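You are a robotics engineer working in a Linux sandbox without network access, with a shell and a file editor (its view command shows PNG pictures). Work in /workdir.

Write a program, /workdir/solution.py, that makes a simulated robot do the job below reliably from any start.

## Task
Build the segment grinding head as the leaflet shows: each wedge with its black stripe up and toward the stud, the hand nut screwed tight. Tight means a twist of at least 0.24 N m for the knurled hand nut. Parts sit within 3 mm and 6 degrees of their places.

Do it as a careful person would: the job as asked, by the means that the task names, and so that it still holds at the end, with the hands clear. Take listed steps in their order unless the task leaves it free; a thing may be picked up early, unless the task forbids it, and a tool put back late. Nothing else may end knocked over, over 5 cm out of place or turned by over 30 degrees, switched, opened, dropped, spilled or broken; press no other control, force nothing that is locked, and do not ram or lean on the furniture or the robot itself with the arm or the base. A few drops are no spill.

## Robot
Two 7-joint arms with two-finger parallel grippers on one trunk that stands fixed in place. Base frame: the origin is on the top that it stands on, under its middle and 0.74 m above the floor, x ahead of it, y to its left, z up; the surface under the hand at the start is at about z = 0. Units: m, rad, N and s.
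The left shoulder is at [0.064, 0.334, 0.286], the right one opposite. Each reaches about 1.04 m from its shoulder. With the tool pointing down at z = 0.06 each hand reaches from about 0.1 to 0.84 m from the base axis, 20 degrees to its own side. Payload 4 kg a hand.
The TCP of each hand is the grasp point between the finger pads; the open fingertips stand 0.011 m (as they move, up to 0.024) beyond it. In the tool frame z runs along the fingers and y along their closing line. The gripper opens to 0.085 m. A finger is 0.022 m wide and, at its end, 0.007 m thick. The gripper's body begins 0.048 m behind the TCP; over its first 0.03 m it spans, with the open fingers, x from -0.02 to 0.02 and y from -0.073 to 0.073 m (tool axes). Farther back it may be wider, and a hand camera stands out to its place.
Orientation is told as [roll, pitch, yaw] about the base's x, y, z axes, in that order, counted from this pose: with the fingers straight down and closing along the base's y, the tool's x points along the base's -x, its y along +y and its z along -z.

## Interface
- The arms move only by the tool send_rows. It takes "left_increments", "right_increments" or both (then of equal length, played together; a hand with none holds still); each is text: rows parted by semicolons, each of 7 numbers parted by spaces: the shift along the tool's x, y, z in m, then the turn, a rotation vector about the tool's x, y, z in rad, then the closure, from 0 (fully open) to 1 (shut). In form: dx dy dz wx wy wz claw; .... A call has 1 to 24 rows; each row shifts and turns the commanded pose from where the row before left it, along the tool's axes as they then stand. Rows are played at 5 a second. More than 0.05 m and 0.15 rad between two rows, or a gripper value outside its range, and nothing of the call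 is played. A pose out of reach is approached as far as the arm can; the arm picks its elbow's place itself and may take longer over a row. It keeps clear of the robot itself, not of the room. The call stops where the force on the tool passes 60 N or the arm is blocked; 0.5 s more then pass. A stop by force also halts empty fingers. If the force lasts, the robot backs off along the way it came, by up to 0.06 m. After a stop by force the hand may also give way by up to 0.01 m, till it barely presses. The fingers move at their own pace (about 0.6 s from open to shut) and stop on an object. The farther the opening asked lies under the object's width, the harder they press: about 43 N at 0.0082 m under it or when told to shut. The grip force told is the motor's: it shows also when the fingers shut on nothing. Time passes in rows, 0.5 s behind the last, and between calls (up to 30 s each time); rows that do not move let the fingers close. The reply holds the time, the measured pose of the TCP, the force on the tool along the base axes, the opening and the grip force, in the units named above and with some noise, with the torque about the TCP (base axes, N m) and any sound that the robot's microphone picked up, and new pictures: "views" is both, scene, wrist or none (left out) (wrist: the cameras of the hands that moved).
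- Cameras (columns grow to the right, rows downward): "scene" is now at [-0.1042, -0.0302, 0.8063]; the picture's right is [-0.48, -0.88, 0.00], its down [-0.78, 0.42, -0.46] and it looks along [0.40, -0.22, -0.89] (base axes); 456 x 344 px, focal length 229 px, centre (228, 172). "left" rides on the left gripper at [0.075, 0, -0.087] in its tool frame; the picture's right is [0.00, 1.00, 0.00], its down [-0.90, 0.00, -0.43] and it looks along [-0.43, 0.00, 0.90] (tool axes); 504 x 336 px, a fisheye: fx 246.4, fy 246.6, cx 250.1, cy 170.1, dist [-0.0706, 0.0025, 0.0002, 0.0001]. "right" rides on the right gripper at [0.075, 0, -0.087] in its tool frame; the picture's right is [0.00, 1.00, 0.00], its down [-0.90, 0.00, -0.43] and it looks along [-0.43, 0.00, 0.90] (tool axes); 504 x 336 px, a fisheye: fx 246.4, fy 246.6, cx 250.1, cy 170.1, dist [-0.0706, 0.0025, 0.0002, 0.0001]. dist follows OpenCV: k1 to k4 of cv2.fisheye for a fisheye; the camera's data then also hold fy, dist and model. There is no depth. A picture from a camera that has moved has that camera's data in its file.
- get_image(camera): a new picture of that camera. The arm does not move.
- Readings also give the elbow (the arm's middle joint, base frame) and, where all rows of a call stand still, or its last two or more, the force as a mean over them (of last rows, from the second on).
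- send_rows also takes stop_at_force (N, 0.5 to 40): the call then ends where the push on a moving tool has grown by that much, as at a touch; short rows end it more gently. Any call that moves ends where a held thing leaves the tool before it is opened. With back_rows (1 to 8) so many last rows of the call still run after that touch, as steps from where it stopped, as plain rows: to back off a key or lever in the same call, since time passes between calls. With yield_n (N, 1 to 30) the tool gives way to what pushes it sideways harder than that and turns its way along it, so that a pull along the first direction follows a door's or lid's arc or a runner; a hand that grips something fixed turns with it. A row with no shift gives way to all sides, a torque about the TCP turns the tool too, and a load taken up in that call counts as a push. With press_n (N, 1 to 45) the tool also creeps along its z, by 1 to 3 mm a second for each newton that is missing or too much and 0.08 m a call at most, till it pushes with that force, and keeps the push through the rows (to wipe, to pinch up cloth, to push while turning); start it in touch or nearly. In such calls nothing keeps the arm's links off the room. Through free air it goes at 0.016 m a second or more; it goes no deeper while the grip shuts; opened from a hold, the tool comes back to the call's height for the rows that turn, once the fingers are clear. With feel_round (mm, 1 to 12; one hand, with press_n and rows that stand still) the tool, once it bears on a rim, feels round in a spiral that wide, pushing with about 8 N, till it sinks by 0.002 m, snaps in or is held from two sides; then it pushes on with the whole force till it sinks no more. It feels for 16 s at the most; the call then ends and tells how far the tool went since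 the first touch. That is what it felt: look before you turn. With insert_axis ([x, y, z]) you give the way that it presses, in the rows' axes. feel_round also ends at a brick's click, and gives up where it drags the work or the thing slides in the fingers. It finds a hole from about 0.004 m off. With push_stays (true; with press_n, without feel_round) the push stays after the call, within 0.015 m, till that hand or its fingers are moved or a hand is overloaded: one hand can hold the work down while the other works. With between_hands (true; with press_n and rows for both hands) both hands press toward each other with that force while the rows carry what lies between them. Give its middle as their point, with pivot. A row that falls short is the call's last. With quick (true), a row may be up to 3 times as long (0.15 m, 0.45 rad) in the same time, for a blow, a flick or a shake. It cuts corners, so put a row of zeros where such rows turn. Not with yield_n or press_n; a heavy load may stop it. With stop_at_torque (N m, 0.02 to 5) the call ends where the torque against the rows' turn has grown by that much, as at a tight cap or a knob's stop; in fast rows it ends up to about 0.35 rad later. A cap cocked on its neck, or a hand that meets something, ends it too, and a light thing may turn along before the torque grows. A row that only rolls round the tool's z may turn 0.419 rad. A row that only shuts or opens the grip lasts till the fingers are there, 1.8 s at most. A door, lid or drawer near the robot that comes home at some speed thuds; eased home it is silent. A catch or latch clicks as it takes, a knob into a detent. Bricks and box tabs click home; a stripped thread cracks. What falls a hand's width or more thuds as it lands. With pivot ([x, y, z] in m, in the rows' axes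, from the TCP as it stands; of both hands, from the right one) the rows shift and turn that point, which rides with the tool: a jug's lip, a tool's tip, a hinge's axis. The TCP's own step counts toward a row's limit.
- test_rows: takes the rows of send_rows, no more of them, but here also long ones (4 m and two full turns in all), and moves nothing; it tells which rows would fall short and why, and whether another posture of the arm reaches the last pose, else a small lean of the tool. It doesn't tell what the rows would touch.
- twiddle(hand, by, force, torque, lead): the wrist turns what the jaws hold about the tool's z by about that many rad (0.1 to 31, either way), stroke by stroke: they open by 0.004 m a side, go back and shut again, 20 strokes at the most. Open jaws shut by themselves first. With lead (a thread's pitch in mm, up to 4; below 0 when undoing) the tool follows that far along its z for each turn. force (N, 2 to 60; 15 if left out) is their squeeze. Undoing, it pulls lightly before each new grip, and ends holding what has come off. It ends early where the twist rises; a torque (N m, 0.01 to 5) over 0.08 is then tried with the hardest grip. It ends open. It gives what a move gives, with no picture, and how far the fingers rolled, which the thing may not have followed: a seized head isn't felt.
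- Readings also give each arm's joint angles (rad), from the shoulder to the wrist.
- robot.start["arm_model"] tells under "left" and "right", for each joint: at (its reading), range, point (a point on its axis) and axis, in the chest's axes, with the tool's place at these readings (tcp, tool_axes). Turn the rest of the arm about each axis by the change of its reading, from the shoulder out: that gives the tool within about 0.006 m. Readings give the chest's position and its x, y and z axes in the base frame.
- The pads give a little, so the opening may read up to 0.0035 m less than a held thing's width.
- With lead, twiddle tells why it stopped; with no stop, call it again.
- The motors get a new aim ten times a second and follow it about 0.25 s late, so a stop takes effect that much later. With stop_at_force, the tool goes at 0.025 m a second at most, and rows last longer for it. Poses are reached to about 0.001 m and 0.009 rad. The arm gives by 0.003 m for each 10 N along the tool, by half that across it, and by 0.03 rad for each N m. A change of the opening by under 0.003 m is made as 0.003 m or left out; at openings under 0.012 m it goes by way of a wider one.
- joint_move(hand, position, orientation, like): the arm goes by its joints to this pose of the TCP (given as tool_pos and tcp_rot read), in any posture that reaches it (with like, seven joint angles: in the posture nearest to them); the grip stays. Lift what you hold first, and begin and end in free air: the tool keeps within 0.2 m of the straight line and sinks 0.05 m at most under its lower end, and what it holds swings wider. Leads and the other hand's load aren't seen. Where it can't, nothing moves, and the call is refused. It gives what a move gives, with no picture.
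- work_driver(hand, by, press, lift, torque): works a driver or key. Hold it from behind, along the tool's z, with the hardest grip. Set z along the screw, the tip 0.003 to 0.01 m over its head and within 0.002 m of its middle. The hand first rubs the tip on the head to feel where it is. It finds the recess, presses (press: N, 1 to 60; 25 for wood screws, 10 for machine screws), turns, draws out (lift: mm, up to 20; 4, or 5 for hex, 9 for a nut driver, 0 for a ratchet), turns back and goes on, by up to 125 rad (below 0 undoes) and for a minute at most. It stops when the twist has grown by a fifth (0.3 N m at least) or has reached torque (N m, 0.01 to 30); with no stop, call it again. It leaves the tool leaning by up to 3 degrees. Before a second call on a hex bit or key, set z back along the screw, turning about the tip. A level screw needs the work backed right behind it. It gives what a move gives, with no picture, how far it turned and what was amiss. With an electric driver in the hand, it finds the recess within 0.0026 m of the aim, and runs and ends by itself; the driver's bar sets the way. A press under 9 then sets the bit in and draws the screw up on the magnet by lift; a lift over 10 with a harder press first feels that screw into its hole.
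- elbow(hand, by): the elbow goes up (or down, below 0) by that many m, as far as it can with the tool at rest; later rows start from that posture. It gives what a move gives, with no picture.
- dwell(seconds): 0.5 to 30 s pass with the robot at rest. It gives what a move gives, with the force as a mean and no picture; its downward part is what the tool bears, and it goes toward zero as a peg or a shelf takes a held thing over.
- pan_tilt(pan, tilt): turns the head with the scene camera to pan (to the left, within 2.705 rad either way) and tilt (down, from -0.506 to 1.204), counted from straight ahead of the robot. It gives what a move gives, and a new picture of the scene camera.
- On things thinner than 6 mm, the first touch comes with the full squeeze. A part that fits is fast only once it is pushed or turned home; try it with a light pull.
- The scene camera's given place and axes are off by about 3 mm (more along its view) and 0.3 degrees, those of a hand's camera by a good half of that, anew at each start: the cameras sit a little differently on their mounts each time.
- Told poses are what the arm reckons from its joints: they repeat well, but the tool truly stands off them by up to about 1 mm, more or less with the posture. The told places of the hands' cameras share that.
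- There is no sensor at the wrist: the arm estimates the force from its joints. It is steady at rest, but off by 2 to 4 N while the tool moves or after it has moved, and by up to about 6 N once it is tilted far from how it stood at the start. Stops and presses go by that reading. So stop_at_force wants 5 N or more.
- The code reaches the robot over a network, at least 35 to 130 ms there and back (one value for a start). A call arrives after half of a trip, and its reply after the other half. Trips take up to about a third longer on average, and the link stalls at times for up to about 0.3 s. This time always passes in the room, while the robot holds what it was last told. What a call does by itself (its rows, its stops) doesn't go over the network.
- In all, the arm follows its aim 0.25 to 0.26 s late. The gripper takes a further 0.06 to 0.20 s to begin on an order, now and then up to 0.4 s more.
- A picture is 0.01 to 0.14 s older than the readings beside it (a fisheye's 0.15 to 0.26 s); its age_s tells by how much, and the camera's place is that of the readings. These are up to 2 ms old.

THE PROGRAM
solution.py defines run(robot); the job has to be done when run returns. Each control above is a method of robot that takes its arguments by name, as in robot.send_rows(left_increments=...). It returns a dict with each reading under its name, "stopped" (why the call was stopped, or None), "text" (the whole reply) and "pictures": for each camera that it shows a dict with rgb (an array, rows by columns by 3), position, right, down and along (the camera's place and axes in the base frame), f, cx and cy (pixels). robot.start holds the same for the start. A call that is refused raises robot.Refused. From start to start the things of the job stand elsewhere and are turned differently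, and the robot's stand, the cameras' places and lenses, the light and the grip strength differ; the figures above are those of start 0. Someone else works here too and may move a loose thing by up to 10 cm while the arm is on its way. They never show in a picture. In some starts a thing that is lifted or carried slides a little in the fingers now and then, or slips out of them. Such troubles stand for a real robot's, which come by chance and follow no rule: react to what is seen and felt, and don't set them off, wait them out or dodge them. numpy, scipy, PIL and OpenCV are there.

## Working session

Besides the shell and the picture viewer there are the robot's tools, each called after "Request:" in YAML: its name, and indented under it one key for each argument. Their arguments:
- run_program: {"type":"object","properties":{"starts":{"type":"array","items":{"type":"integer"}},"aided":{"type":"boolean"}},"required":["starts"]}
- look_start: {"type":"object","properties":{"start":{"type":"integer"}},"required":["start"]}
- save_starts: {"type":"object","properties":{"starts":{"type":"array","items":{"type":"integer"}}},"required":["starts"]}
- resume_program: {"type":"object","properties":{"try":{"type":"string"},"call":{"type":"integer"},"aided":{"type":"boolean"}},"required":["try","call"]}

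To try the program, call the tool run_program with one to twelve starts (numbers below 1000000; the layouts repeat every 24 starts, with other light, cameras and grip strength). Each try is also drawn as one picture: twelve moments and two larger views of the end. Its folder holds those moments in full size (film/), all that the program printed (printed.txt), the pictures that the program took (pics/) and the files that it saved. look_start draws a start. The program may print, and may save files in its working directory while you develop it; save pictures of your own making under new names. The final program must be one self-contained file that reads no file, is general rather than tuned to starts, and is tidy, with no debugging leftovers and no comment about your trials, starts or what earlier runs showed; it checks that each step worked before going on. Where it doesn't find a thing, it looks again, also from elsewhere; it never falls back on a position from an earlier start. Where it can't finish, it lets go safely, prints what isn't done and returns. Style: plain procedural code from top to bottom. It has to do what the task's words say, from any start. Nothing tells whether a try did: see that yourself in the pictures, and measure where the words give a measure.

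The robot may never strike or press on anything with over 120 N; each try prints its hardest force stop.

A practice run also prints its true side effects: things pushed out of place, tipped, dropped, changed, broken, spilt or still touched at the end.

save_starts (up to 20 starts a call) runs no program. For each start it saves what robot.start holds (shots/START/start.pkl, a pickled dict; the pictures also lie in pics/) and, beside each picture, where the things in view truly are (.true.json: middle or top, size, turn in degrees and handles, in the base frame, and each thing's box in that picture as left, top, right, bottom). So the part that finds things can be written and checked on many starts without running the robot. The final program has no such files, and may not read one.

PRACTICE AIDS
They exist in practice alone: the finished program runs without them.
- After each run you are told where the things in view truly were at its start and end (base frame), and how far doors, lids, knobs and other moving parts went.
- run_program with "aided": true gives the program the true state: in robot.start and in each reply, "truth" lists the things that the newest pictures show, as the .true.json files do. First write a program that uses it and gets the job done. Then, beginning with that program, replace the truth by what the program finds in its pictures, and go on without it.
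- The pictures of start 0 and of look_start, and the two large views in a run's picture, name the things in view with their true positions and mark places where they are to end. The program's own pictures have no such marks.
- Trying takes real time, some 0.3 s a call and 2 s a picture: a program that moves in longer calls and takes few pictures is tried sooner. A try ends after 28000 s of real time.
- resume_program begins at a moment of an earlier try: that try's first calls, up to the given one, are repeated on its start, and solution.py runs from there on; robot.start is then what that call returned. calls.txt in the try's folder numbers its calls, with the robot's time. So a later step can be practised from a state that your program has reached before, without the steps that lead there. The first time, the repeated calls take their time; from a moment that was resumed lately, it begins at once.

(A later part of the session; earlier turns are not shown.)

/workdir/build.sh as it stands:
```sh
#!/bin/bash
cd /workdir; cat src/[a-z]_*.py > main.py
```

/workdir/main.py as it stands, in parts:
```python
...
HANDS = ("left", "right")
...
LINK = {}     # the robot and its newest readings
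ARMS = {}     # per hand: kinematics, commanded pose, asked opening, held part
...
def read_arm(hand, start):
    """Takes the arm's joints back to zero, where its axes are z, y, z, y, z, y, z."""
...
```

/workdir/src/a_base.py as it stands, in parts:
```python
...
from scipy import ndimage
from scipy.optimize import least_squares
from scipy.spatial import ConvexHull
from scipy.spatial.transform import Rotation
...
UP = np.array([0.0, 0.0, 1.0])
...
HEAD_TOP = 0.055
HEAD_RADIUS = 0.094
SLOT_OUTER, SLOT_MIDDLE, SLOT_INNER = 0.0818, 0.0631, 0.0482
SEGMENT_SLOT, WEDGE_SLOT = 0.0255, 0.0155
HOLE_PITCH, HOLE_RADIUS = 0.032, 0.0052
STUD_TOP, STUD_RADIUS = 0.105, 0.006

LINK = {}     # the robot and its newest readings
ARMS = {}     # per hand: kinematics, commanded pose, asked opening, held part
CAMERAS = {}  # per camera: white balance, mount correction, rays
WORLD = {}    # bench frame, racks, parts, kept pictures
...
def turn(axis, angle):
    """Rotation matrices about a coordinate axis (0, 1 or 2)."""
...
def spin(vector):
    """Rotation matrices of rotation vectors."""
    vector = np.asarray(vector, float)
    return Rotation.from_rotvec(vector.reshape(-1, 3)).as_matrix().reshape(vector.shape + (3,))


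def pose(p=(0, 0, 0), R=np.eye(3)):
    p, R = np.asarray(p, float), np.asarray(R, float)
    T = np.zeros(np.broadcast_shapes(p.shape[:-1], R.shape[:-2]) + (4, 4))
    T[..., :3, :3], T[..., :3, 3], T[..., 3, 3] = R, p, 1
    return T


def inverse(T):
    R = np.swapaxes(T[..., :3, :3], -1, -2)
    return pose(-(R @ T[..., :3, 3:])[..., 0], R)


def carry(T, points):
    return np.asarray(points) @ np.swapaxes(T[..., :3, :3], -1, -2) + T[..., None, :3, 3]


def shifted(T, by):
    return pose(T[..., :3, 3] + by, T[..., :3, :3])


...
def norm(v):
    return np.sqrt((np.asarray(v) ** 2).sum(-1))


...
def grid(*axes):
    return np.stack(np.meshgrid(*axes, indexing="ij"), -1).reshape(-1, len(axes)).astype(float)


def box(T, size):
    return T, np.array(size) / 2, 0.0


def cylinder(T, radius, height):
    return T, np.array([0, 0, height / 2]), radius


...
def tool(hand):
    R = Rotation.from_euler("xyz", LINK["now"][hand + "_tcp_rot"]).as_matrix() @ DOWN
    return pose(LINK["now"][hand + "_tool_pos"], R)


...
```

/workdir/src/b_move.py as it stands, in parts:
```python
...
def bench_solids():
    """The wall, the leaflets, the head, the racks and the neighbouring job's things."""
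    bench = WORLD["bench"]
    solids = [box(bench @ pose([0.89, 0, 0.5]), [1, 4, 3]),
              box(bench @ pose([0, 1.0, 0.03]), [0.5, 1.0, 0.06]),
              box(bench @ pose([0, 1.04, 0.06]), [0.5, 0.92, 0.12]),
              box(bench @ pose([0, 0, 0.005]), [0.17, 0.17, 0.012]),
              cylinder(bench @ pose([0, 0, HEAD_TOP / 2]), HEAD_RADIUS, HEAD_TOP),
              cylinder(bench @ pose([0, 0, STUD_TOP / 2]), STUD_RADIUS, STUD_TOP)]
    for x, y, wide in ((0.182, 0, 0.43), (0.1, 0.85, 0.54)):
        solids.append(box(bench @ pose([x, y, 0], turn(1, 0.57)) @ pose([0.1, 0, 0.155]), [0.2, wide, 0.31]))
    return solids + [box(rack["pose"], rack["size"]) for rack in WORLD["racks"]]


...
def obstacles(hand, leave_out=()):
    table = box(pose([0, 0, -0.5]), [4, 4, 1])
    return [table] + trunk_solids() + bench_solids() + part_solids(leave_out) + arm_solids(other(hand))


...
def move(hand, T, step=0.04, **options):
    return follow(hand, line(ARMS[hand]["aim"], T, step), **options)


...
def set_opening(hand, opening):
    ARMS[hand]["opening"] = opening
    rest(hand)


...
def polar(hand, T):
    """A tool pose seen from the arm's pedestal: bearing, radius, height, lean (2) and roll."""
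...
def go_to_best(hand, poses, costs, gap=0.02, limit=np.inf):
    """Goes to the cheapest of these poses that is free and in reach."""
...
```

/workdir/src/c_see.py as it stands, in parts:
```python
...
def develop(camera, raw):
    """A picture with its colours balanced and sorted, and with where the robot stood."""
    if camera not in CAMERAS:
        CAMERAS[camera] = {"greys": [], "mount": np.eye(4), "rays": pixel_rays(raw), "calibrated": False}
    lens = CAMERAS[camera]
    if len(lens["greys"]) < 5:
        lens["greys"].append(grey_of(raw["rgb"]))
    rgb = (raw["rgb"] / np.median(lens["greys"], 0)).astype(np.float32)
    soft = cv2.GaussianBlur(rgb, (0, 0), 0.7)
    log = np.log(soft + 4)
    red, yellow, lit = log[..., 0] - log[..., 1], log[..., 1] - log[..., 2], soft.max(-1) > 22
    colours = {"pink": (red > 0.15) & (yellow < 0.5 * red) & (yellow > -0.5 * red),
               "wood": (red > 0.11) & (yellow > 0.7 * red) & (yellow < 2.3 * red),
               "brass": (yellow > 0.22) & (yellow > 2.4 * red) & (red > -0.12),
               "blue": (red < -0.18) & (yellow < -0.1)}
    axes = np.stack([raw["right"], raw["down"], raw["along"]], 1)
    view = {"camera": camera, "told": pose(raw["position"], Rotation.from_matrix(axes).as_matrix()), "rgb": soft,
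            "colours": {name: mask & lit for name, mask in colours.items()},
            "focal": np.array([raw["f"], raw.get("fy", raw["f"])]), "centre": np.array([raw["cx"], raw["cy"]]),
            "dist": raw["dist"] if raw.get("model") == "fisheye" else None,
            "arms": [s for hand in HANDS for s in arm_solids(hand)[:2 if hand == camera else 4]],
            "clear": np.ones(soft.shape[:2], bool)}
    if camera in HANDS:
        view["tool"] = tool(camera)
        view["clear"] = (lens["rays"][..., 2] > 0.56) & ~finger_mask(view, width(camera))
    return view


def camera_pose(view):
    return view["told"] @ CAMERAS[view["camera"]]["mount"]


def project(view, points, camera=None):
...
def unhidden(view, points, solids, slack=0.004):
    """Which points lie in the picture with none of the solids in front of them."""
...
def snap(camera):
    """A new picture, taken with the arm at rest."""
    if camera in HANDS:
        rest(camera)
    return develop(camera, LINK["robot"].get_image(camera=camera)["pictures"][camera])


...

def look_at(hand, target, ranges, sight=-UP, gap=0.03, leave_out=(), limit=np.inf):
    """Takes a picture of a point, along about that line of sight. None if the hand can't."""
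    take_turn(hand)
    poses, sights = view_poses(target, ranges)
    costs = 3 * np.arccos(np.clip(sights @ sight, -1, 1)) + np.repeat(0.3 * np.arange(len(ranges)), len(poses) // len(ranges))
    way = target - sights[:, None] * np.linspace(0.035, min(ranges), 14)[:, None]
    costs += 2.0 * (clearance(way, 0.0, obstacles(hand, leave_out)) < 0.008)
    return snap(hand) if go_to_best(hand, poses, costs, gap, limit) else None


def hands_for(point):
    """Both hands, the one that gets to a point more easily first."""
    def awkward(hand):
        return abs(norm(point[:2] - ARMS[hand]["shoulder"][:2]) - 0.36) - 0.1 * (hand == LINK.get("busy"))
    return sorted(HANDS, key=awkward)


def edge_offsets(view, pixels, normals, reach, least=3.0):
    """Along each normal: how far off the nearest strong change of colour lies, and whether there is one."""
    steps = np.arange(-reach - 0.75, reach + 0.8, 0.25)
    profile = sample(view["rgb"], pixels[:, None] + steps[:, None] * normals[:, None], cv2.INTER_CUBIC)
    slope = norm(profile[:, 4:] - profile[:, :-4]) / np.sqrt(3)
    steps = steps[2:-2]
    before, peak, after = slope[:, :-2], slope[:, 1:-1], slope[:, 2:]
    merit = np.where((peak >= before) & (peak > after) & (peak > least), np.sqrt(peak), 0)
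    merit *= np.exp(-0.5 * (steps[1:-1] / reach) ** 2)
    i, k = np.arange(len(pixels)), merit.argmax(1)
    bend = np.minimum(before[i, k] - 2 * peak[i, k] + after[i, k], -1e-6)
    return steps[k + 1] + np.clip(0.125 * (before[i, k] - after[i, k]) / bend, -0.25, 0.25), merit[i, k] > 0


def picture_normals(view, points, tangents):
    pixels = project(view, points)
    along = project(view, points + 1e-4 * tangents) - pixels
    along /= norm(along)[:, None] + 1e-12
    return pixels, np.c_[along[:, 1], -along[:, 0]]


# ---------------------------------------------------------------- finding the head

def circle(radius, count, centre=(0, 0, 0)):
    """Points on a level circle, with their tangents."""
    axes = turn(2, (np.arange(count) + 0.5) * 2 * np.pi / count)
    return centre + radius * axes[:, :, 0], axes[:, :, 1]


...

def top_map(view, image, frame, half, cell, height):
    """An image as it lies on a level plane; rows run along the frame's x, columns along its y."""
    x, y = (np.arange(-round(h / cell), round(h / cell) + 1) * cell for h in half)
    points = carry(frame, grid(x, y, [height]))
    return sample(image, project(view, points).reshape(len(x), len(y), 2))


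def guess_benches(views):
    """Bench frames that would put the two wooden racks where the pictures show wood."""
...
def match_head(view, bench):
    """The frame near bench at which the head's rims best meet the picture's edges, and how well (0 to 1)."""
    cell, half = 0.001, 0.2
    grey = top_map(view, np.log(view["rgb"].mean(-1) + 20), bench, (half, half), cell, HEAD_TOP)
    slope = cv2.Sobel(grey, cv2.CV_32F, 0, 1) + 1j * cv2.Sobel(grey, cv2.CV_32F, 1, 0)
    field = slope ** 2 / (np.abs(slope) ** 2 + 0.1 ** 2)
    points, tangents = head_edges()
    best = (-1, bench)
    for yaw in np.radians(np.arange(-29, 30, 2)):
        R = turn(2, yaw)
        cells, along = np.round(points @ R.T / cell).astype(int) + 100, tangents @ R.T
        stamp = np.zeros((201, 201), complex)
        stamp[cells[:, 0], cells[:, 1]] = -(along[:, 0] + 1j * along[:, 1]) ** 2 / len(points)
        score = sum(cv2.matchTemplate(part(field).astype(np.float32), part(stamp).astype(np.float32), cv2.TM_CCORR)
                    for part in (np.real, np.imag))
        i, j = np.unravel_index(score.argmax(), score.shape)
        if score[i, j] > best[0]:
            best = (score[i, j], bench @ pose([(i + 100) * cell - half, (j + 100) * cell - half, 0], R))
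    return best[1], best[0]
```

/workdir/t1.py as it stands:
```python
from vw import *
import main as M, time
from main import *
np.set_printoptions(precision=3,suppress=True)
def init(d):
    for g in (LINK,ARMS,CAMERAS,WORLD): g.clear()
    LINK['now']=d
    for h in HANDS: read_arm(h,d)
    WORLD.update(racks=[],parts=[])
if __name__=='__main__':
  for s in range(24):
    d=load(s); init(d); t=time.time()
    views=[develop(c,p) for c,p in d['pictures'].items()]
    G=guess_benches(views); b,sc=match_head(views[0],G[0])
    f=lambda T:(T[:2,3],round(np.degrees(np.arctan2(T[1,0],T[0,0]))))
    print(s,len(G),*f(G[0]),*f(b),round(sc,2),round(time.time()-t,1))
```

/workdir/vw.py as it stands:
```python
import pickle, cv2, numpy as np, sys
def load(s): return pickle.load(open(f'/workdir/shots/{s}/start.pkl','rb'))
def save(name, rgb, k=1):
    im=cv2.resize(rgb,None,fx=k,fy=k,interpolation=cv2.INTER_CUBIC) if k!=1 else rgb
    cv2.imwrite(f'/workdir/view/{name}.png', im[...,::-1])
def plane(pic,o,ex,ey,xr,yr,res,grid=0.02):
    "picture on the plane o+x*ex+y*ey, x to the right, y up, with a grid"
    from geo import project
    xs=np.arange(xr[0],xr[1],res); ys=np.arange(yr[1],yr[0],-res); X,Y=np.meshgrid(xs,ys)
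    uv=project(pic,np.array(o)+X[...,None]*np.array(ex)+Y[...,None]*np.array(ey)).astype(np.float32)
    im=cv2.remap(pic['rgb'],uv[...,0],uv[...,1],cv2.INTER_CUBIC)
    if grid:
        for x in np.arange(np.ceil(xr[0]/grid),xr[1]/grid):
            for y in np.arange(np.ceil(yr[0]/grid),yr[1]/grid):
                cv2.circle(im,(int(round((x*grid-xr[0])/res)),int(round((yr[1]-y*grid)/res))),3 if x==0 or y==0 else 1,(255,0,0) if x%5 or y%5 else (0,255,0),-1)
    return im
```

View /workdir/view/a.png

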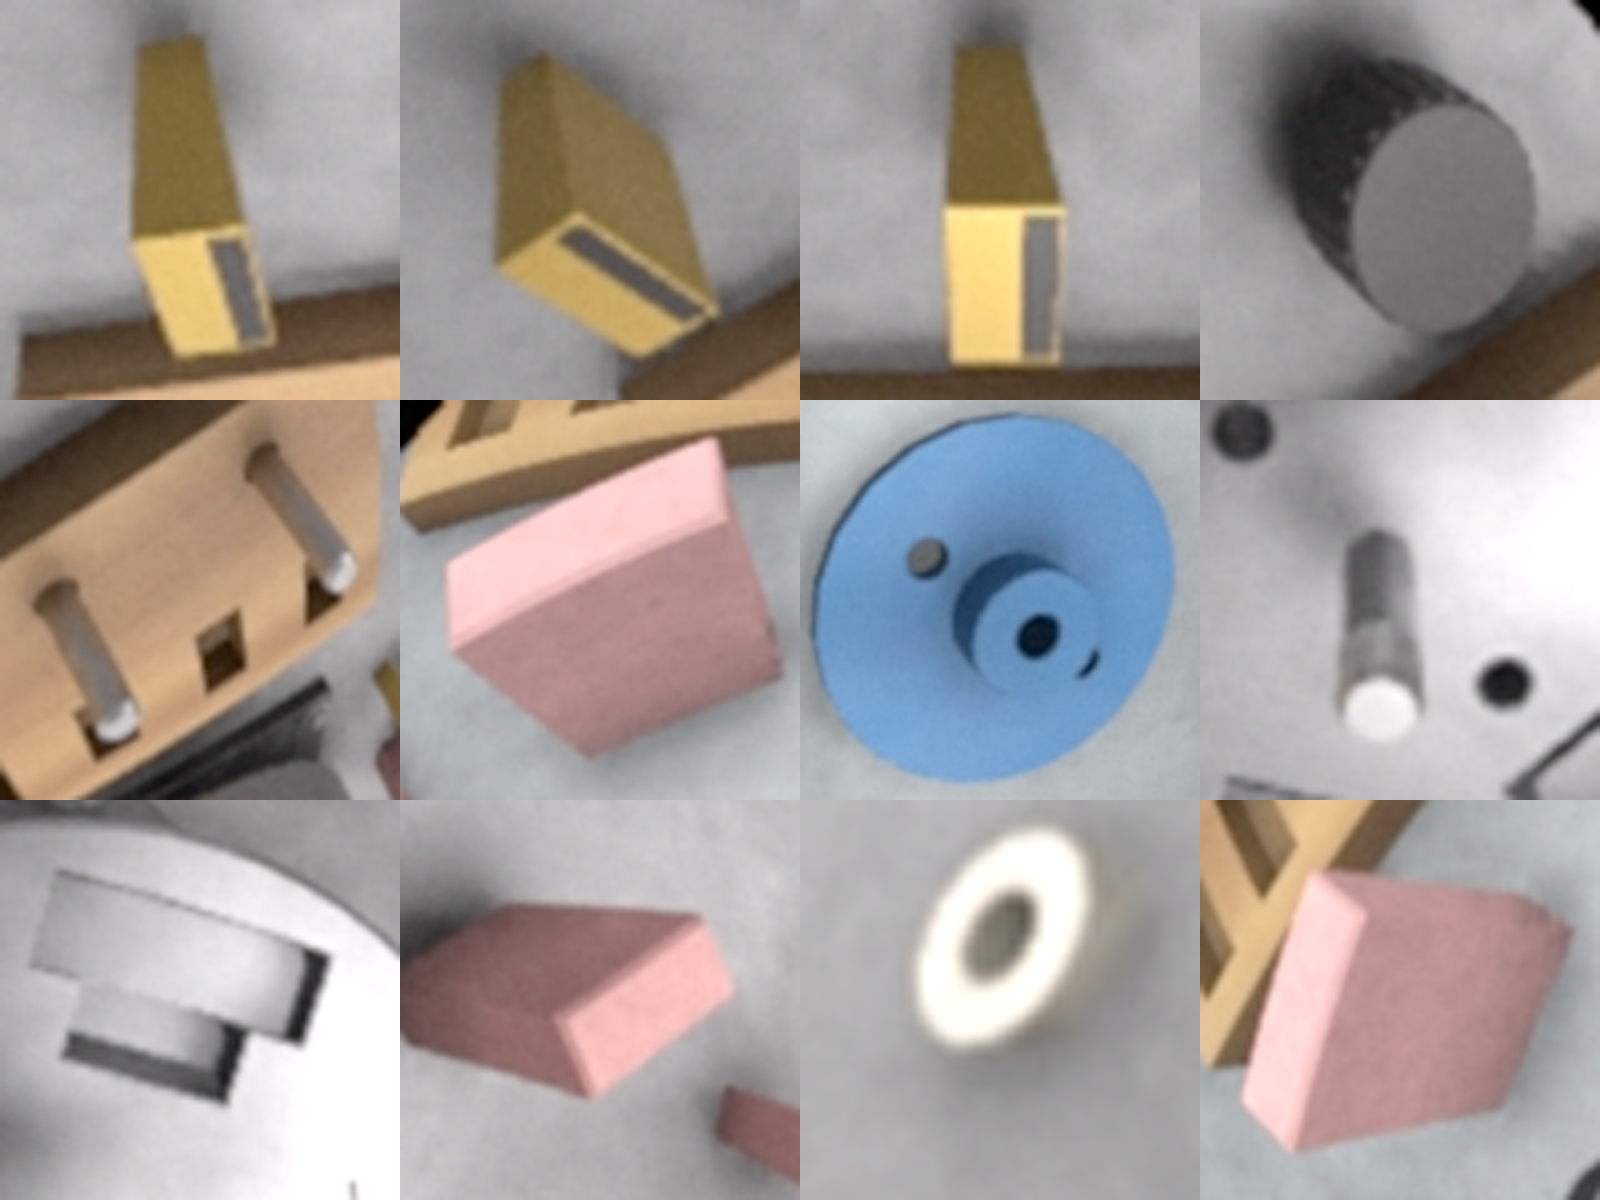

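```bash
cd /workdir; python - <<'EOF'
import re
s=open('src/c_see.py').read()
i=s.index('def edge_offsets'); j=s.index('# ---------------------------------------------------------------- finding the head')
head=s[j:]
k=head.index('def top_map')
open('src/c_see.py','w').write(s[:i].rstrip('\n')+'\n')
open('/tmp/edge.txt','w').write(s[i:j]); open('/tmp/head.txt','w').write(head[k:])
EOF
cat > src/d_shape.py <<'EOF'


# ---------------------------------------------------------------- the shapes of things

def ring(radius, z, count=24, centre=(0, 0)):
    """The corners of a level polygon whose sides touch a circle."""
    return [*centre, z] + radius / np.cos(np.pi / count) * turn(2, np.arange(count) * 2 * np.pi / count)[:, :, 0]


def drum(radius, low, high, count=24):
    return np.vstack([ring(radius, low, count), ring(radius, high, count)])


def block(size, chamfer=0.0):
    corners = grid(*[[-1, 1]] * 3)
    return np.vstack([corners * (np.array(size) / 2 - chamfer * (1 - axis)) for axis in np.eye(3)])


def edge_points(a, b, normal, beside, spacing):
    """Rows of point, tangent and the normals of the two faces that meet along the edge from a to b."""
    count = int(norm(b - a) / spacing) + 1
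    points = a + (b - a) * (np.arange(count)[:, None] + 0.8) / (count + 0.6)
    return np.c_[points, np.tile(np.r_[(b - a) / norm(b - a), normal, beside], (count, 1))]


def shape(pieces, marks=(), spacing=0.004):
    """The edges of convex pieces, and of closed outlines (corners, face's normal) that lie on them."""
    edges = []
    for corners in pieces:
        hull = ConvexHull(corners)
        for i, j in np.ndindex(hull.neighbors.shape):
            k = hull.neighbors[i, j]
            if k > i and hull.equations[i, :3] @ hull.equations[k, :3] < 0.9999:
                a, b = corners[np.delete(hull.simplices[i], j)]
                if norm(b - a) > 0.0012:
                    edges.append(edge_points(a, b, hull.equations[i, :3], hull.equations[k, :3], spacing))
    for corners, normal in marks:
        edges += [edge_points(a, b, normal, normal, spacing) for a, b in zip(corners, np.roll(corners, -1, 0))]
    return np.vstack(edges)


def head_edges():
    """The rims of the head, its pockets and its holes."""
    half = np.array([[SLOT_INNER, WEDGE_SLOT], [SLOT_MIDDLE, WEDGE_SLOT], [SLOT_MIDDLE, SEGMENT_SLOT], [SLOT_OUTER, SEGMENT_SLOT]])
    pocket = np.c_[np.vstack([half * [1, -1], half[::-1]]), np.full(8, HEAD_TOP)]
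    rims = [pocket @ R.T for R in POCKETS] + [ring(HEAD_RADIUS, HEAD_TOP, 96)]
    rims += [ring(HOLE_RADIUS, HEAD_TOP, 10, (0, y)) for y in (-HOLE_PITCH, HOLE_PITCH)]
    return shape([], [(rim, UP) for rim in rims], 0.005)


def describe_kinds():
    """Each kind of part: its convex pieces, the marks on them and the solids that stand for it."""
    wedge = np.vstack([grid([-0.008, 0.008], [-0.015, 0.015], [0.02]), grid([WEDGE_FOOT, 0.008], [-0.015, 0.015], [-0.02])])
    stripe = grid([-0.007, -0.002], [-0.013, 0.013], [0.02])[[0, 1, 3, 2]]
    holes = [ring(0.0056, PLATE - 0.013, 10, (0, y)) for y in (-HOLE_PITCH, HOLE_PITCH)] + [ring(0.0066, 0.013, 12)]
    here = np.eye(4)
    kinds = {
        "pin": ([np.vstack([drum(0.005, -0.0215, 0.0215, 16), drum(0.004, -0.0225, 0.0225, 16)])], [], [cylinder(here, 0.005, 0.045)]),
        "sleeve": ([drum(0.014, -0.0065, 0.0065)], [(ring(0.0066, z * 0.0065, 12), z * UP) for z in (1, -1)],
                   [cylinder(here, 0.014, 0.013)]),
        "wedge": ([wedge], [(stripe, UP)], [box(here, [0.016, 0.03, 0.04])]),
        "disc": ([drum(0.0575, -0.013, PLATE - 0.013, 48), drum(BOSS, PLATE - 0.013, 0.013)], [(hole, UP) for hole in holes],
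                 [cylinder(pose([0, 0, PLATE / 2 - 0.013]), 0.0575, PLATE), cylinder(here, BOSS, 0.026)]),
        "segment": ([block([0.018, 0.05, 0.085], 0.0015)], [], [box(here, [0.018, 0.05, 0.085])]),
        "nut": ([drum(0.018, -0.01, 0.01)], [(ring(0.0066, -0.01, 12), -UP)], [cylinder(here, 0.018, 0.02)])}
    return {kind: {"pieces": pieces, "edges": shape(pieces, marks), "solids": solids} for kind, (pieces, marks, solids) in kinds.items()}


POCKETS = turn(2, np.pi / 2 + np.arange(6) * np.pi / 3)
HEAD_EDGES = head_edges()
KINDS = describe_kinds()


def solids_of(kind, T):
    return [(T @ place, half, radius) for place, half, radius in KINDS[kind]["solids"]]


def skin_of(kind):
    edges = KINDS[kind]["edges"]
    return edges[::len(edges) // 40 + 1, :3]


# ---------------------------------------------------------------- fitting shapes to pictures

EOF
cat /tmp/edge.txt >> src/d_shape.py
cat >> src/d_shape.py <<'EOF'
def shown_edges(view, edges, T, solids):
    """The edges of a shape at T that a picture should show."""
    sight = carry(inverse(T), camera_pose(view)[None, :3, 3]) - edges[:, :3]
    sight /= norm(sight)[:, None]
    a, b = (edges[:, 6:9] * sight).sum(1), (edges[:, 9:] * sight).sum(1)
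    bend = (edges[:, 6:9] * edges[:, 9:]).sum(1)
    edges = edges[(a * b < 0) | ((np.minimum(a, b) > 0.12) & ((bend < 0.85) | (bend > 0.9999)))]
    return edges[unhidden(view, carry(T, edges[:, :3]), solids)] if len(edges) else edges


def nudged(T, x):
    """A pose shifted and turned along its own axes."""
    return T @ pose(x[:3], spin(x[3:6]))


def refine(views, shown, placing, count, prior, reaches):
    """Finds the count numbers x for which placing(x, view), a shape's and a camera's pose, best explains the edges.

    prior(x) tells in standard deviations how far x is from what is known otherwise.
    Also gives, for each view, how well each edge point is met (0 to 1).
    """
    def misses(x):
        seen = [project(view, carry(T, points), camera) for view, points, _, _ in matches for T, camera in [placing(x, view)]]
        return np.concatenate([((p - target) * normals).sum(1) for p, (_, _, target, normals) in zip(seen, matches)] + [prior(x)])

    x = np.zeros(count)
    for reach in reaches:
        matches, found = [], []
        for view, edges in zip(views, shown):
            T, camera = placing(x, view)
            pixels, normals = picture_normals(view, carry(T, edges[:, :3]), edges[:, 3:6] @ T[:3, :3].T, camera)
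            offsets, there = edge_offsets(view, pixels, normals, reach)
            matches.append((view, edges[:, :3], pixels + offsets[:, None] * normals, normals))
            found.append(there)
        found = np.concatenate(found)
        miss = misses(x)
        slopes = np.stack([misses(x + step) - miss for step in 1e-5 * np.eye(count)], 1) / 1e-5
        step, weights = np.zeros(count), np.ones(len(miss))
        for _ in range(4):
            weights[:len(found)] = found / (1 + ((miss + slopes @ step)[:len(found)] / (0.25 * reach)) ** 2)
            step = -np.linalg.solve((slopes.T * weights) @ slopes + np.eye(count), (slopes.T * weights) @ miss)
        x = x + step
    met = found * np.exp(-((miss + slopes @ step)[:len(found)] / 0.8) ** 2)
    return x, np.split(met, np.cumsum([len(edges) for edges in shown])[:-1])


def fit_shape(views, edges, T, prior, reaches, solids=()):
    """The pose near T at which a shape meets the pictures' edges, and how well it does (0 to 1)."""
    shown = [(view, shown_edges(view, edges, T, [*view["arms"], *solids])) for view in views]
    shown = [pair for pair in shown if len(pair[1]) > 5]
    if not shown:
        return T, 0.0
    x, met = refine(*zip(*shown), lambda x, view: (nudged(T, x), camera_pose(view)), 6, lambda x: prior(nudged(T, x)), reaches)
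    return nudged(T, x), np.concatenate(met).mean()


def near(T, spread):
    """A prior: the pose lies within about these spreads of T, along and about T's axes."""
    def prior(pose_now):
        off = inverse(T) @ pose_now
        R = off[:3, :3]
        return np.r_[off[:3, 3], (R[2, 1] - R[1, 2]) / 2, (R[0, 2] - R[2, 0]) / 2, (R[1, 0] - R[0, 1]) / 2] / spread
    return prior


# ---------------------------------------------------------------- finding the head

EOF
cat /tmp/head.txt >> src/d_shape.py
cat >> src/d_shape.py <<'EOF'


def calibrate(hand):
    """Pictures the head from all round, to learn its place and how the hand's camera sits on its mount."""
    views = []
    for k in range(4):
        middle = WORLD["bench"][:3, 3] + HEAD_TOP * UP
        side = turn(2, polar(hand, pose(middle))[0] + (k - 1.5) * np.pi / 2)[:, 0]
        view = look_at(hand, middle, [0.31, 0.36] if k % 2 == 0 else [0.21, 0.25, 0.3], side=side, limit=4)
        if view is None:
            continue
        if not views:
            bench, score = match_head(view, WORLD["bench"])
            if score < 0.3:
                continue
            WORLD["bench"] = bench
        views.append(view)
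    if len(views) < 2:
        return False
    bench = WORLD["bench"]
    spread = np.array([0.02, 0.02, 1e-5, 1e-5, 1e-5, 0.1, 5e-4, 5e-4, 7e-4, 8e-4, 8e-4, 8e-4])
    shown = [shown_edges(view, HEAD_EDGES, bench, []) for view in views]
    x, met = refine(views, shown, lambda x, view: (nudged(bench, x), nudged(view["told"], x[6:])), 12,
                    lambda x: x / spread, [5, 4, 3, 3, 2, 2, 1.5])
    if np.concatenate(met).mean() < 0.35:
        return False
    WORLD["bench"], CAMERAS[hand]["mount"] = nudged(bench, x), nudged(np.eye(4), x[6:])
    WORLD["views"] += views
    return True
EOF
python - <<'EOF'
p='/workdir/src/d_shape.py'; s=open(p).read()
s=s.replace('''def picture_normals(view, points, tangents):
    pixels = project(view, points)
    along = project(view, points + 1e-4 * tangents) - pixels''','''def picture_normals(view, points, tangents, camera):
    pixels = project(view, points, camera)
    along = project(view, points + 1e-4 * tangents, camera) - pixels''')
s=s.replace("    points, tangents = head_edges()\n","    points, tangents = HEAD_EDGES[:, :3], HEAD_EDGES[:, 3:6]\n")
open(p,'w').write(s)
p='/workdir/src/a_base.py'; s=open(p).read()
s=s.replace("STUD_TOP, STUD_RADIUS = 0.105, 0.006\n","STUD_TOP, STUD_RADIUS = 0.105, 0.006\nWEDGE_FOOT = -0.0015\nPLATE, BOSS = 0.006, 0.018\n")
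s=s.replace("from scipy.optimize import least_squares\n","")
open(p,'w').write(s)
p='/workdir/src/c_see.py'; s=open(p).read()
s=s.replace("def look_at(hand, target, ranges, sight=-UP, gap=0.03,","def look_at(hand, target, ranges, sight=-UP, side=None, gap=0.03,")
s=s.replace("    way = target - sights","    if side is not None:\n        costs += 1.5 * np.arccos(np.clip(poses[:, :3, 0] @ side, -1, 1))\n    way = target - sights")
s=s.replace(', "calibrated": False','')
open(p,'w').write(s)
p='/workdir/src/b_move.py'; s=open(p).read()
s=s.replace('''    return solids + [box(rack["pose"], rack["size"]) for rack in WORLD["racks"]]''','''    return solids + [box(rack["pose"], rack["size"]) for rack in WORLD["racks"]]''')
s=s.replace('''    table = box(pose([0, 0, -0.5]), [4, 4, 1])''','''    table = box(pose([0, 0, WORLD["floor"] - 0.5]), [4, 4, 1])''')
open(p,'w').write(s)
EOF
./build.sh; cat > t2.py <<'EOF'
from t1 import *
import geo
P=pickle.load(open('runs/007_start6/ex2.pkl','rb'))
d=load(6); init(d)
print(P['head'][0].keys(), {k:len(v['edges']) for k,v in KINDS.items()}, len(HEAD_EDGES))
EOF
python t2.py; for s in 0 2 5; do python - <<EOF
import sys; sys.path.insert(0,'/workdir')
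from t1 import *
d=load($s); init(d); views=[develop(c,p) for c,p in d['pictures'].items()]
print(match_head(views[0],guess_benches(views)[0])[1], list(d['pictures']))
EOF
done
```

```text
dict_keys(['position', 'right', 'down', 'along', 'f', 'cx', 'cy', 'fy', 'dist', 'model', 'age_s', 'rgb', 'pose', 'q']) {'pin': 272, 'sleeve': 168, 'wedge': 110, 'disc': 536, 'segment': 320, 'nut': 252} 431
0.75469875 ['scene', 'right', 'left']
0.7905346 ['scene', 'right', 'left']
0.83747315 ['scene', 'right', 'left']
```

```bash
cd /workdir; cat >> src/d_shape.py <<'EOF'


def find_head(views):
    """Finds the head, turning the scene camera if need be, and calibrates the hands that can reach it."""
    for pan in (None, -0.7, 0.0, 0.7):
        if pan is not None:
            LINK["now"] = LINK["robot"].pan_tilt(pan=pan, tilt=1.0)
            views = [snap("scene")] + views
        matches = [match_head(views[0], bench) for bench in guess_benches(views)[:3]]
        for bench, score in sorted(matches, key=lambda match: -match[1]):
            if score > 0.25:
                WORLD["bench"] = bench
                hands = [hand for hand in HANDS if norm(bench[:2, 3] - ARMS[hand]["shoulder"][:2]) < 0.65]
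                WORLD["hands"] = [hand for hand in hands if calibrate(hand)]
                if WORLD["hands"]:
                    return True
    return False
EOF
python - <<'EOF'
p='/workdir/src/c_see.py'; s=open(p).read()
s=s.replace('''    """Both hands, the one that gets to a point more easily first."""''','''    """The working hands, the one that gets to a point more easily first."""''')
s=s.replace("return sorted(HANDS, key=awkward)",'return sorted(WORLD["hands"], key=awkward)')
open(p,'w').write(s)
EOF
cat > src/e_find.py <<'EOF'


# ---------------------------------------------------------------- finding the parts

def survey():
    """Pictures the whole bench from above."""
    spots = [[x, y, 0.02] for k, y in enumerate([-0.36, -0.18, 0.0, 0.2, 0.42]) for x in [-0.19, 0.1][::1 - 2 * (k % 2)]]
    spots = carry(WORLD["bench"], spots)
    if LINK["busy"] == "left":
        spots = spots[::-1]
    for spot in spots:
        for hand in hands_for(spot):
            view = look_at(hand, spot, [0.33, 0.38, 0.44], limit=4)
            if view is not None:
                WORLD["views"].append(view)
                break
EOF
cat > src/g_job.py <<'EOF'


# ---------------------------------------------------------------- the job

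def wake(robot):
    for store in (LINK, ARMS, CAMERAS, WORLD):
        store.clear()
    LINK.update(robot=robot, now=robot.start, busy=None)
    WORLD.update(racks=[], parts=[], views=[], floor=0.1)
    for hand in HANDS:
        read_arm(hand, robot.start)
    return [develop(camera, robot.start["pictures"][camera]) for camera in ("scene", *HANDS)]
EOF
cat > dev.py <<'EOF'
"development wrapper: records pictures, readings and truth"
import sys,time,pickle,json,traceback; sys.path.insert(0,'/workdir')
import main as M
from main import *
np.set_printoptions(precision=4,suppress=True,linewidth=200)
REC={'views':[],'truth':[],'log':[]}
_dev=M.develop
def slim(r): return {k:v for k,v in r.items() if k not in('pictures','text','truth')}
def develop_rec(camera,raw):
    v=_dev(camera,raw); v['index']=len(REC['views']); REC['views'].append((camera,raw,slim(LINK['now']))); return v
M.develop=develop_rec
class Spy:
    def __init__(s,r): s.r=r; s.start=r.start; s.Refused=r.Refused; s.calls=0; REC['start']=slim(r.start); REC['truth'].append(r.start.get('truth'))
    def __getattr__(s,n):
        f=getattr(s.r,n)
        def g(**k):
            s.calls+=1
            try: out=f(**k)
            except s.r.Refused as e: say('REFUSED',n,str(e)[:200]); raise
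            if n=='get_image': REC['truth'].append(out.get('truth'))
            if n=='test_rows' and not out['text'].startswith('every row'): say('  test:',out['text'][:110])
            if n!='test_rows' and (out.get('stopped') or 'as far as' in out['text']): say('  stop:',n,str(out.get('stopped'))[:150],'SHORT' if 'as far as' in out['text'] else '')
            if n=='joint_move': say('  jm',k['hand'])
            return out
        return g
def say(*a): print('[%6.1f #%d]'%(LINK['now'].get('clock',0),getattr(LINK.get('robot'),'calls',0)),*a)
def yaw(T): return np.degrees(np.arctan2(T[1,0],T[0,0]))
def mm(T): return np.r_[T[:3,3]*1000,np.degrees(Rotation.from_matrix(T[:3,:3]).as_rotvec())].round(2)
def dump():
    REC.update(bench=WORLD.get('bench'),hands=WORLD.get('hands'),mounts={c:v['mount'] for c,v in CAMERAS.items()})
    pickle.dump(REC,open('rec.pkl','wb'))
def guarded(f):
    def run(robot):
        t=time.process_time()
        try: f(Spy(robot))
        except Exception: traceback.print_exc(file=sys.stdout)
        dump(); say('cpu',round(time.process_time()-t,1),'pictures',len(REC['views']))
    return run
EOF
cat > solution.py <<'EOF'
import sys; sys.path.insert(0,'/workdir')
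from dev import *
@guarded
def run(robot):
    ok=find_head(wake(robot)); say(ok,mm(WORLD['bench']),WORLD['hands'],[mm(CAMERAS[h]['mount']) for h in WORLD['hands']])
    survey(); say('surveyed',len(WORLD['views']))
EOF
./build.sh
```

```text
(no output)
```

Request:
run_program:
  starts: [0,6]
  aided: true

```text
start 0: the program ran to its end; ended at 64 s after 60 calls; force stops 0; side effects: none; picture: runs/009_start0/film.png
truly, at the start (base frame, m): grinding segment middle [0.011, -0.172, 0.043], turned 40.0 degrees; brass wedge middle [0.252, -0.768, 0.02], turned -113.0 degrees; grinding segment middle [0.534, -0.137, 0.043], turned 90.0 degrees; brass wedge middle [0.154, -0.606, 0.02], turned 155.0 degrees; grinding segment middle [0.151, -0.375, 0.043], turned 122.0 degrees; brass wedge middle [0.153, -0.471, 0.02], turned 179.0 degrees; grinding segment middle [0.117, -0.267, 0.043], turned 5.0 degrees; brass wedge middle [0.174, -0.522, 0.02], turned 8.0 degrees; grinding segment middle [0.414, -0.451, 0.043], turned 137.0 degrees; brass wedge middle [0.355, -0.482, 0.02], turned 165.0 degrees; grinding segment middle [0.259, -0.255, 0.043], turned -73.0 degrees; brass wedge middle [0.242, -0.48, 0.02], turned 64.0 degrees; drive pin middle [0.242, -0.604, 0.029], turned 177.0 degrees; drive pin middle [0.302, -0.607, 0.029], turned 177.0 degrees; nylon sleeve middle [0.372, -0.701, 0.007], turned 148.0 degrees; clamp disc middle [0.443, 0.004, 0.013], turned -32.0 degrees
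truly, at the end (base frame, m): grinding segment middle [0.011, -0.172, 0.043], turned 40.0 degrees; brass wedge middle [0.252, -0.768, 0.02], turned -113.0 degrees; grinding segment middle [0.534, -0.137, 0.043], turned 90.0 degrees; brass wedge middle [0.154, -0.606, 0.02], turned 155.0 degrees; grinding segment middle [0.151, -0.375, 0.043], turned 122.0 degrees; brass wedge middle [0.153, -0.471, 0.02], turned 179.0 degrees; grinding segment middle [0.117, -0.267, 0.043], turned 5.0 degrees; brass wedge middle [0.174, -0.522, 0.02], turned 8.0 degrees; grinding segment middle [0.414, -0.451, 0.043], turned 137.0 degrees; brass wedge middle [0.355, -0.482, 0.02], turned 165.0 degrees; grinding segment middle [0.259, -0.255, 0.043], turned -73.0 degrees; brass wedge middle [0.242, -0.48, 0.02], turned 64.0 degrees; drive pin middle [0.242, -0.604, 0.029], turned 177.0 degrees; drive pin middle [0.302, -0.607, 0.029], turned 177.0 degrees; nylon sleeve middle [0.372, -0.701, 0.007], turned 148.0 degrees; clamp disc middle [0.443, 0.004, 0.013], turned -32.0 degrees
[  24.6 #19] True [ 294.09 -374.99    0.     -0.      0.     -0.07] ['right'] [array([ 1.49, -0.05, -0.01, -0.05,  0.12,  0.03])]
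[  33.1 #26]   jm right
[  63.6 #60] surveyed 14
[  63.6 #60] cpu 3.0 pictures 17

start 6: the program ran to its end; ended at 117 s after 88 calls; force stops 0; side effects: none; picture: runs/009_start6/film.png
truly, at the start (base frame, m): grinding segment middle [0.334, 0.188, 0.043], turned 37.0 degrees; brass wedge middle [0.113, -0.216, 0.02], turned -112.0 degrees; grinding segment middle [0.262, 0.194, 0.043], turned 49.0 degrees; brass wedge middle [0.357, -0.231, 0.02], turned 3.0 degrees; grinding segment middle [0.284, 0.375, 0.043], turned 108.0 degrees; brass wedge middle [0.114, 0.026, 0.02], turned 37.0 degrees; grinding segment middle [0.009, 0.217, 0.043], turned -143.0 degrees; brass wedge middle [0.137, -0.31, 0.02], turned -64.0 degrees; grinding segment middle [0.383, 0.402, 0.043], turned 93.0 degrees; brass wedge middle [0.374, 0.106, 0.02], turned -53.0 degrees; grinding segment middle [0.083, 0.11, 0.043], turned -97.0 degrees; brass wedge middle [0.394, 0.177, 0.02], turned 29.0 degrees; drive pin middle [0.204, -0.162, 0.029], turned -175.0 degrees; drive pin middle [0.263, -0.157, 0.029], turned -175.0 degrees; nylon sleeve middle [0.081, -0.117, 0.007], turned -113.0 degrees; clamp disc middle [0.164, 0.455, 0.013], turned -160.0 degrees
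truly, at the end (base frame, m): grinding segment middle [0.334, 0.188, 0.043], turned 37.0 degrees; brass wedge middle [0.113, -0.216, 0.02], turned -112.0 degrees; grinding segment middle [0.262, 0.194, 0.043], turned 49.0 degrees; brass wedge middle [0.357, -0.231, 0.02], turned 3.0 degrees; grinding segment middle [0.284, 0.375, 0.043], turned 108.0 degrees; brass wedge middle [0.114, 0.026, 0.02], turned 37.0 degrees; grinding segment middle [0.009, 0.217, 0.043], turned -143.0 degrees; brass wedge middle [0.137, -0.31, 0.02], turned -64.0 degrees; grinding segment middle [0.383, 0.402, 0.043], turned 93.0 degrees; brass wedge middle [0.374, 0.106, 0.02], turned -53.0 degrees; grinding segment middle [0.083, 0.11, 0.043], turned -97.0 degrees; brass wedge middle [0.394, 0.177, 0.02], turned 29.0 degrees; drive pin middle [0.204, -0.162, 0.029], turned -175.0 degrees; drive pin middle [0.263, -0.157, 0.029], turned -175.0 degrees; nylon sleeve middle [0.081, -0.117, 0.007], turned -113.0 degrees; clamp disc middle [0.164, 0.455, 0.013], turned -160.0 degrees
[  10.2 #5]   jm left
[  14.0 #6]   jm left
[  43.9 #26]   jm right
[  46.9 #27]   jm right
[  61.5 #40]   jm right
[  63.6 #41]   jm right
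[  66.5 #43] True [245.24  75.43  -0.     0.    -0.    -0.34] ['left', 'right'] [array([ 0.14,  1.07, -0.21, -0.08, -0.01, -0.  ]), array([ 0.07,  0.39, -4.55, -0.02,  0.02,  0.01])]
[ 107.0 #81]   jm left
[ 109.7 #82]   jm left
[ 117.0 #88] surveyed 18
[ 117.0 #88] cpu 4.3 pictures 21
```

```bash
cd /workdir; cat > off.py <<'EOF'
"offline replay of recorded pictures"
import glob
from t1 import *
def rec(run):
    f=glob.glob(f'/workdir/runs/{run}*/rec.pkl')+glob.glob(f'/workdir/runs/{run}*/*/rec.pkl')
    R=pickle.load(open(f[0],'rb')); init(R['start']); V=[]
    for cam,raw,now in R['views']:
        LINK['now']=now; v=develop(cam,raw); v['raw']=raw['rgb']; v['now']=now; V.append(v)
    for c,m in R['mounts'].items(): CAMERAS[c]['mount']=m
    WORLD.update(bench=R['bench'],hands=R['hands'],floor=0,views=V[3:])
    return R,V
def truth(R,upto=None):
    T={}
    for t in R['truth'][:upto]:
        for th in (t or []): T[(th['name'],tuple(th['centre']))]=th
    return list(T.values())
def sheet(ims,name='a',cols=4,k=1):
    ims=list(ims)
    while len(ims)%cols: ims.append(ims[0]*0)
    save(name,np.vstack([np.hstack(ims[i:i+cols]) for i in range(0,len(ims),cols)]),k)
def yaw(T): return np.degrees(np.arctan2(T[1,0],T[0,0]))
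def mm(T): return np.r_[T[:3,3]*1000,np.degrees(Rotation.from_matrix(T[:3,:3]).as_rotvec())].round(2)
EOF
python -c "
from off import *
R,V=rec('009_start0'); sheet([v['raw'] for v in V[3:]],k=0.9)
print(R['truth'][5][:1]); print([ (t['name'],t['centre']) for t in truth(R)][-4:])
"; ls runs/009_start0
```

```text
[{'name': 'grinding segment', 'centre': [0.011, -0.172, 0.043], 'size': [0.018, 0.05, 0.085], 'yaw': 40.0, 'tilt': 0, 'foot_top_z': [0.0, 0.085]}]
[('drive pin', [0.242, -0.604, 0.029]), ('drive pin', [0.302, -0.607, 0.029]), ('nylon sleeve', [0.372, -0.701, 0.007]), ('clamp disc', [0.443, 0.004, 0.013])]
calls.txt
film
film.png
pics
printed.txt
rec.pkl
solution.py
```

View /workdir/view/a.png

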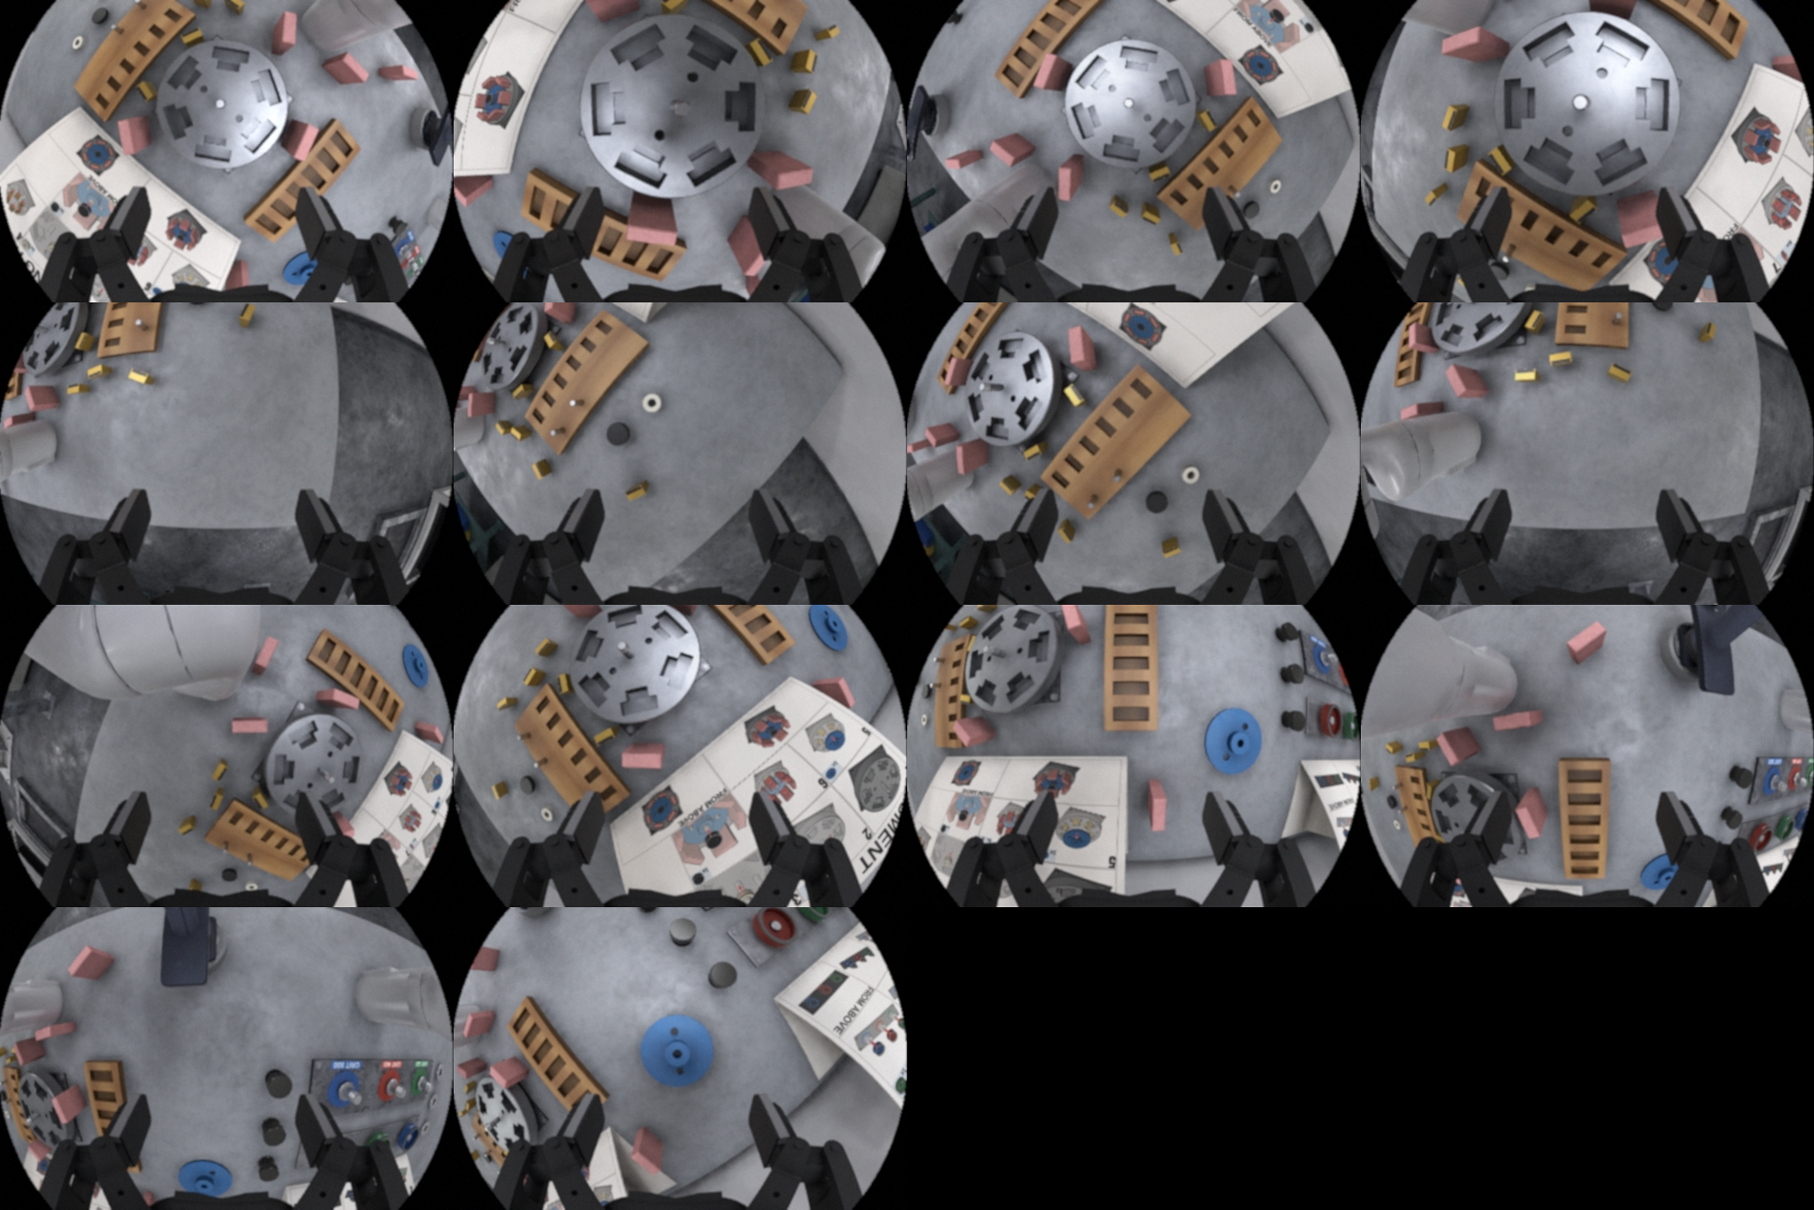

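```bash
cd /workdir; cat > solution.py <<'EOF'
import sys; sys.path.insert(0,'/workdir')
from dev import *
@guarded
def run(robot):
    ok=find_head(wake(robot)); say(ok,mm(WORLD['bench']),WORLD['hands'],[mm(CAMERAS[h]['mount']) for h in WORLD['hands']])
    survey()
    if abs(robot.start['left_tool_pos'][0]-0.4551)<1e-4 or len(WORLD['hands'])==2:
        h=LINK['busy']; B=WORLD['bench']; out=[]
        poses=B@pose([0.055,0,0.16],turn(2,np.array([0,np.pi]))@DOWN)
        if go_to_best(h,poses,np.zeros(2),gap=0.005):
            set_opening(h,0); A=ARMS[h]['aim']
            for d,z in ((0,0.095),(-0.055,0.145)):
                T=shifted(A,B[:3,0]*d); move(h,T); T[2,3]=z; move(h,T); move(h,shifted(T,-0.035*UP),step=0.004,stop_at_force=6); out.append(round(tool(h)[2,3]-0.024,4)); move(h,shifted(A,B[:3,0]*d))
            print('touch',h,out)
EOF
sed -i "s/            if n=='joint_move': say/            if n=='joint_move' and REC.get('loud'): say/; s/if n!='test_rows' and (out/if n!='test_rows' and REC.get('loud') and (out/" dev.py
```

```text
(no output)
```

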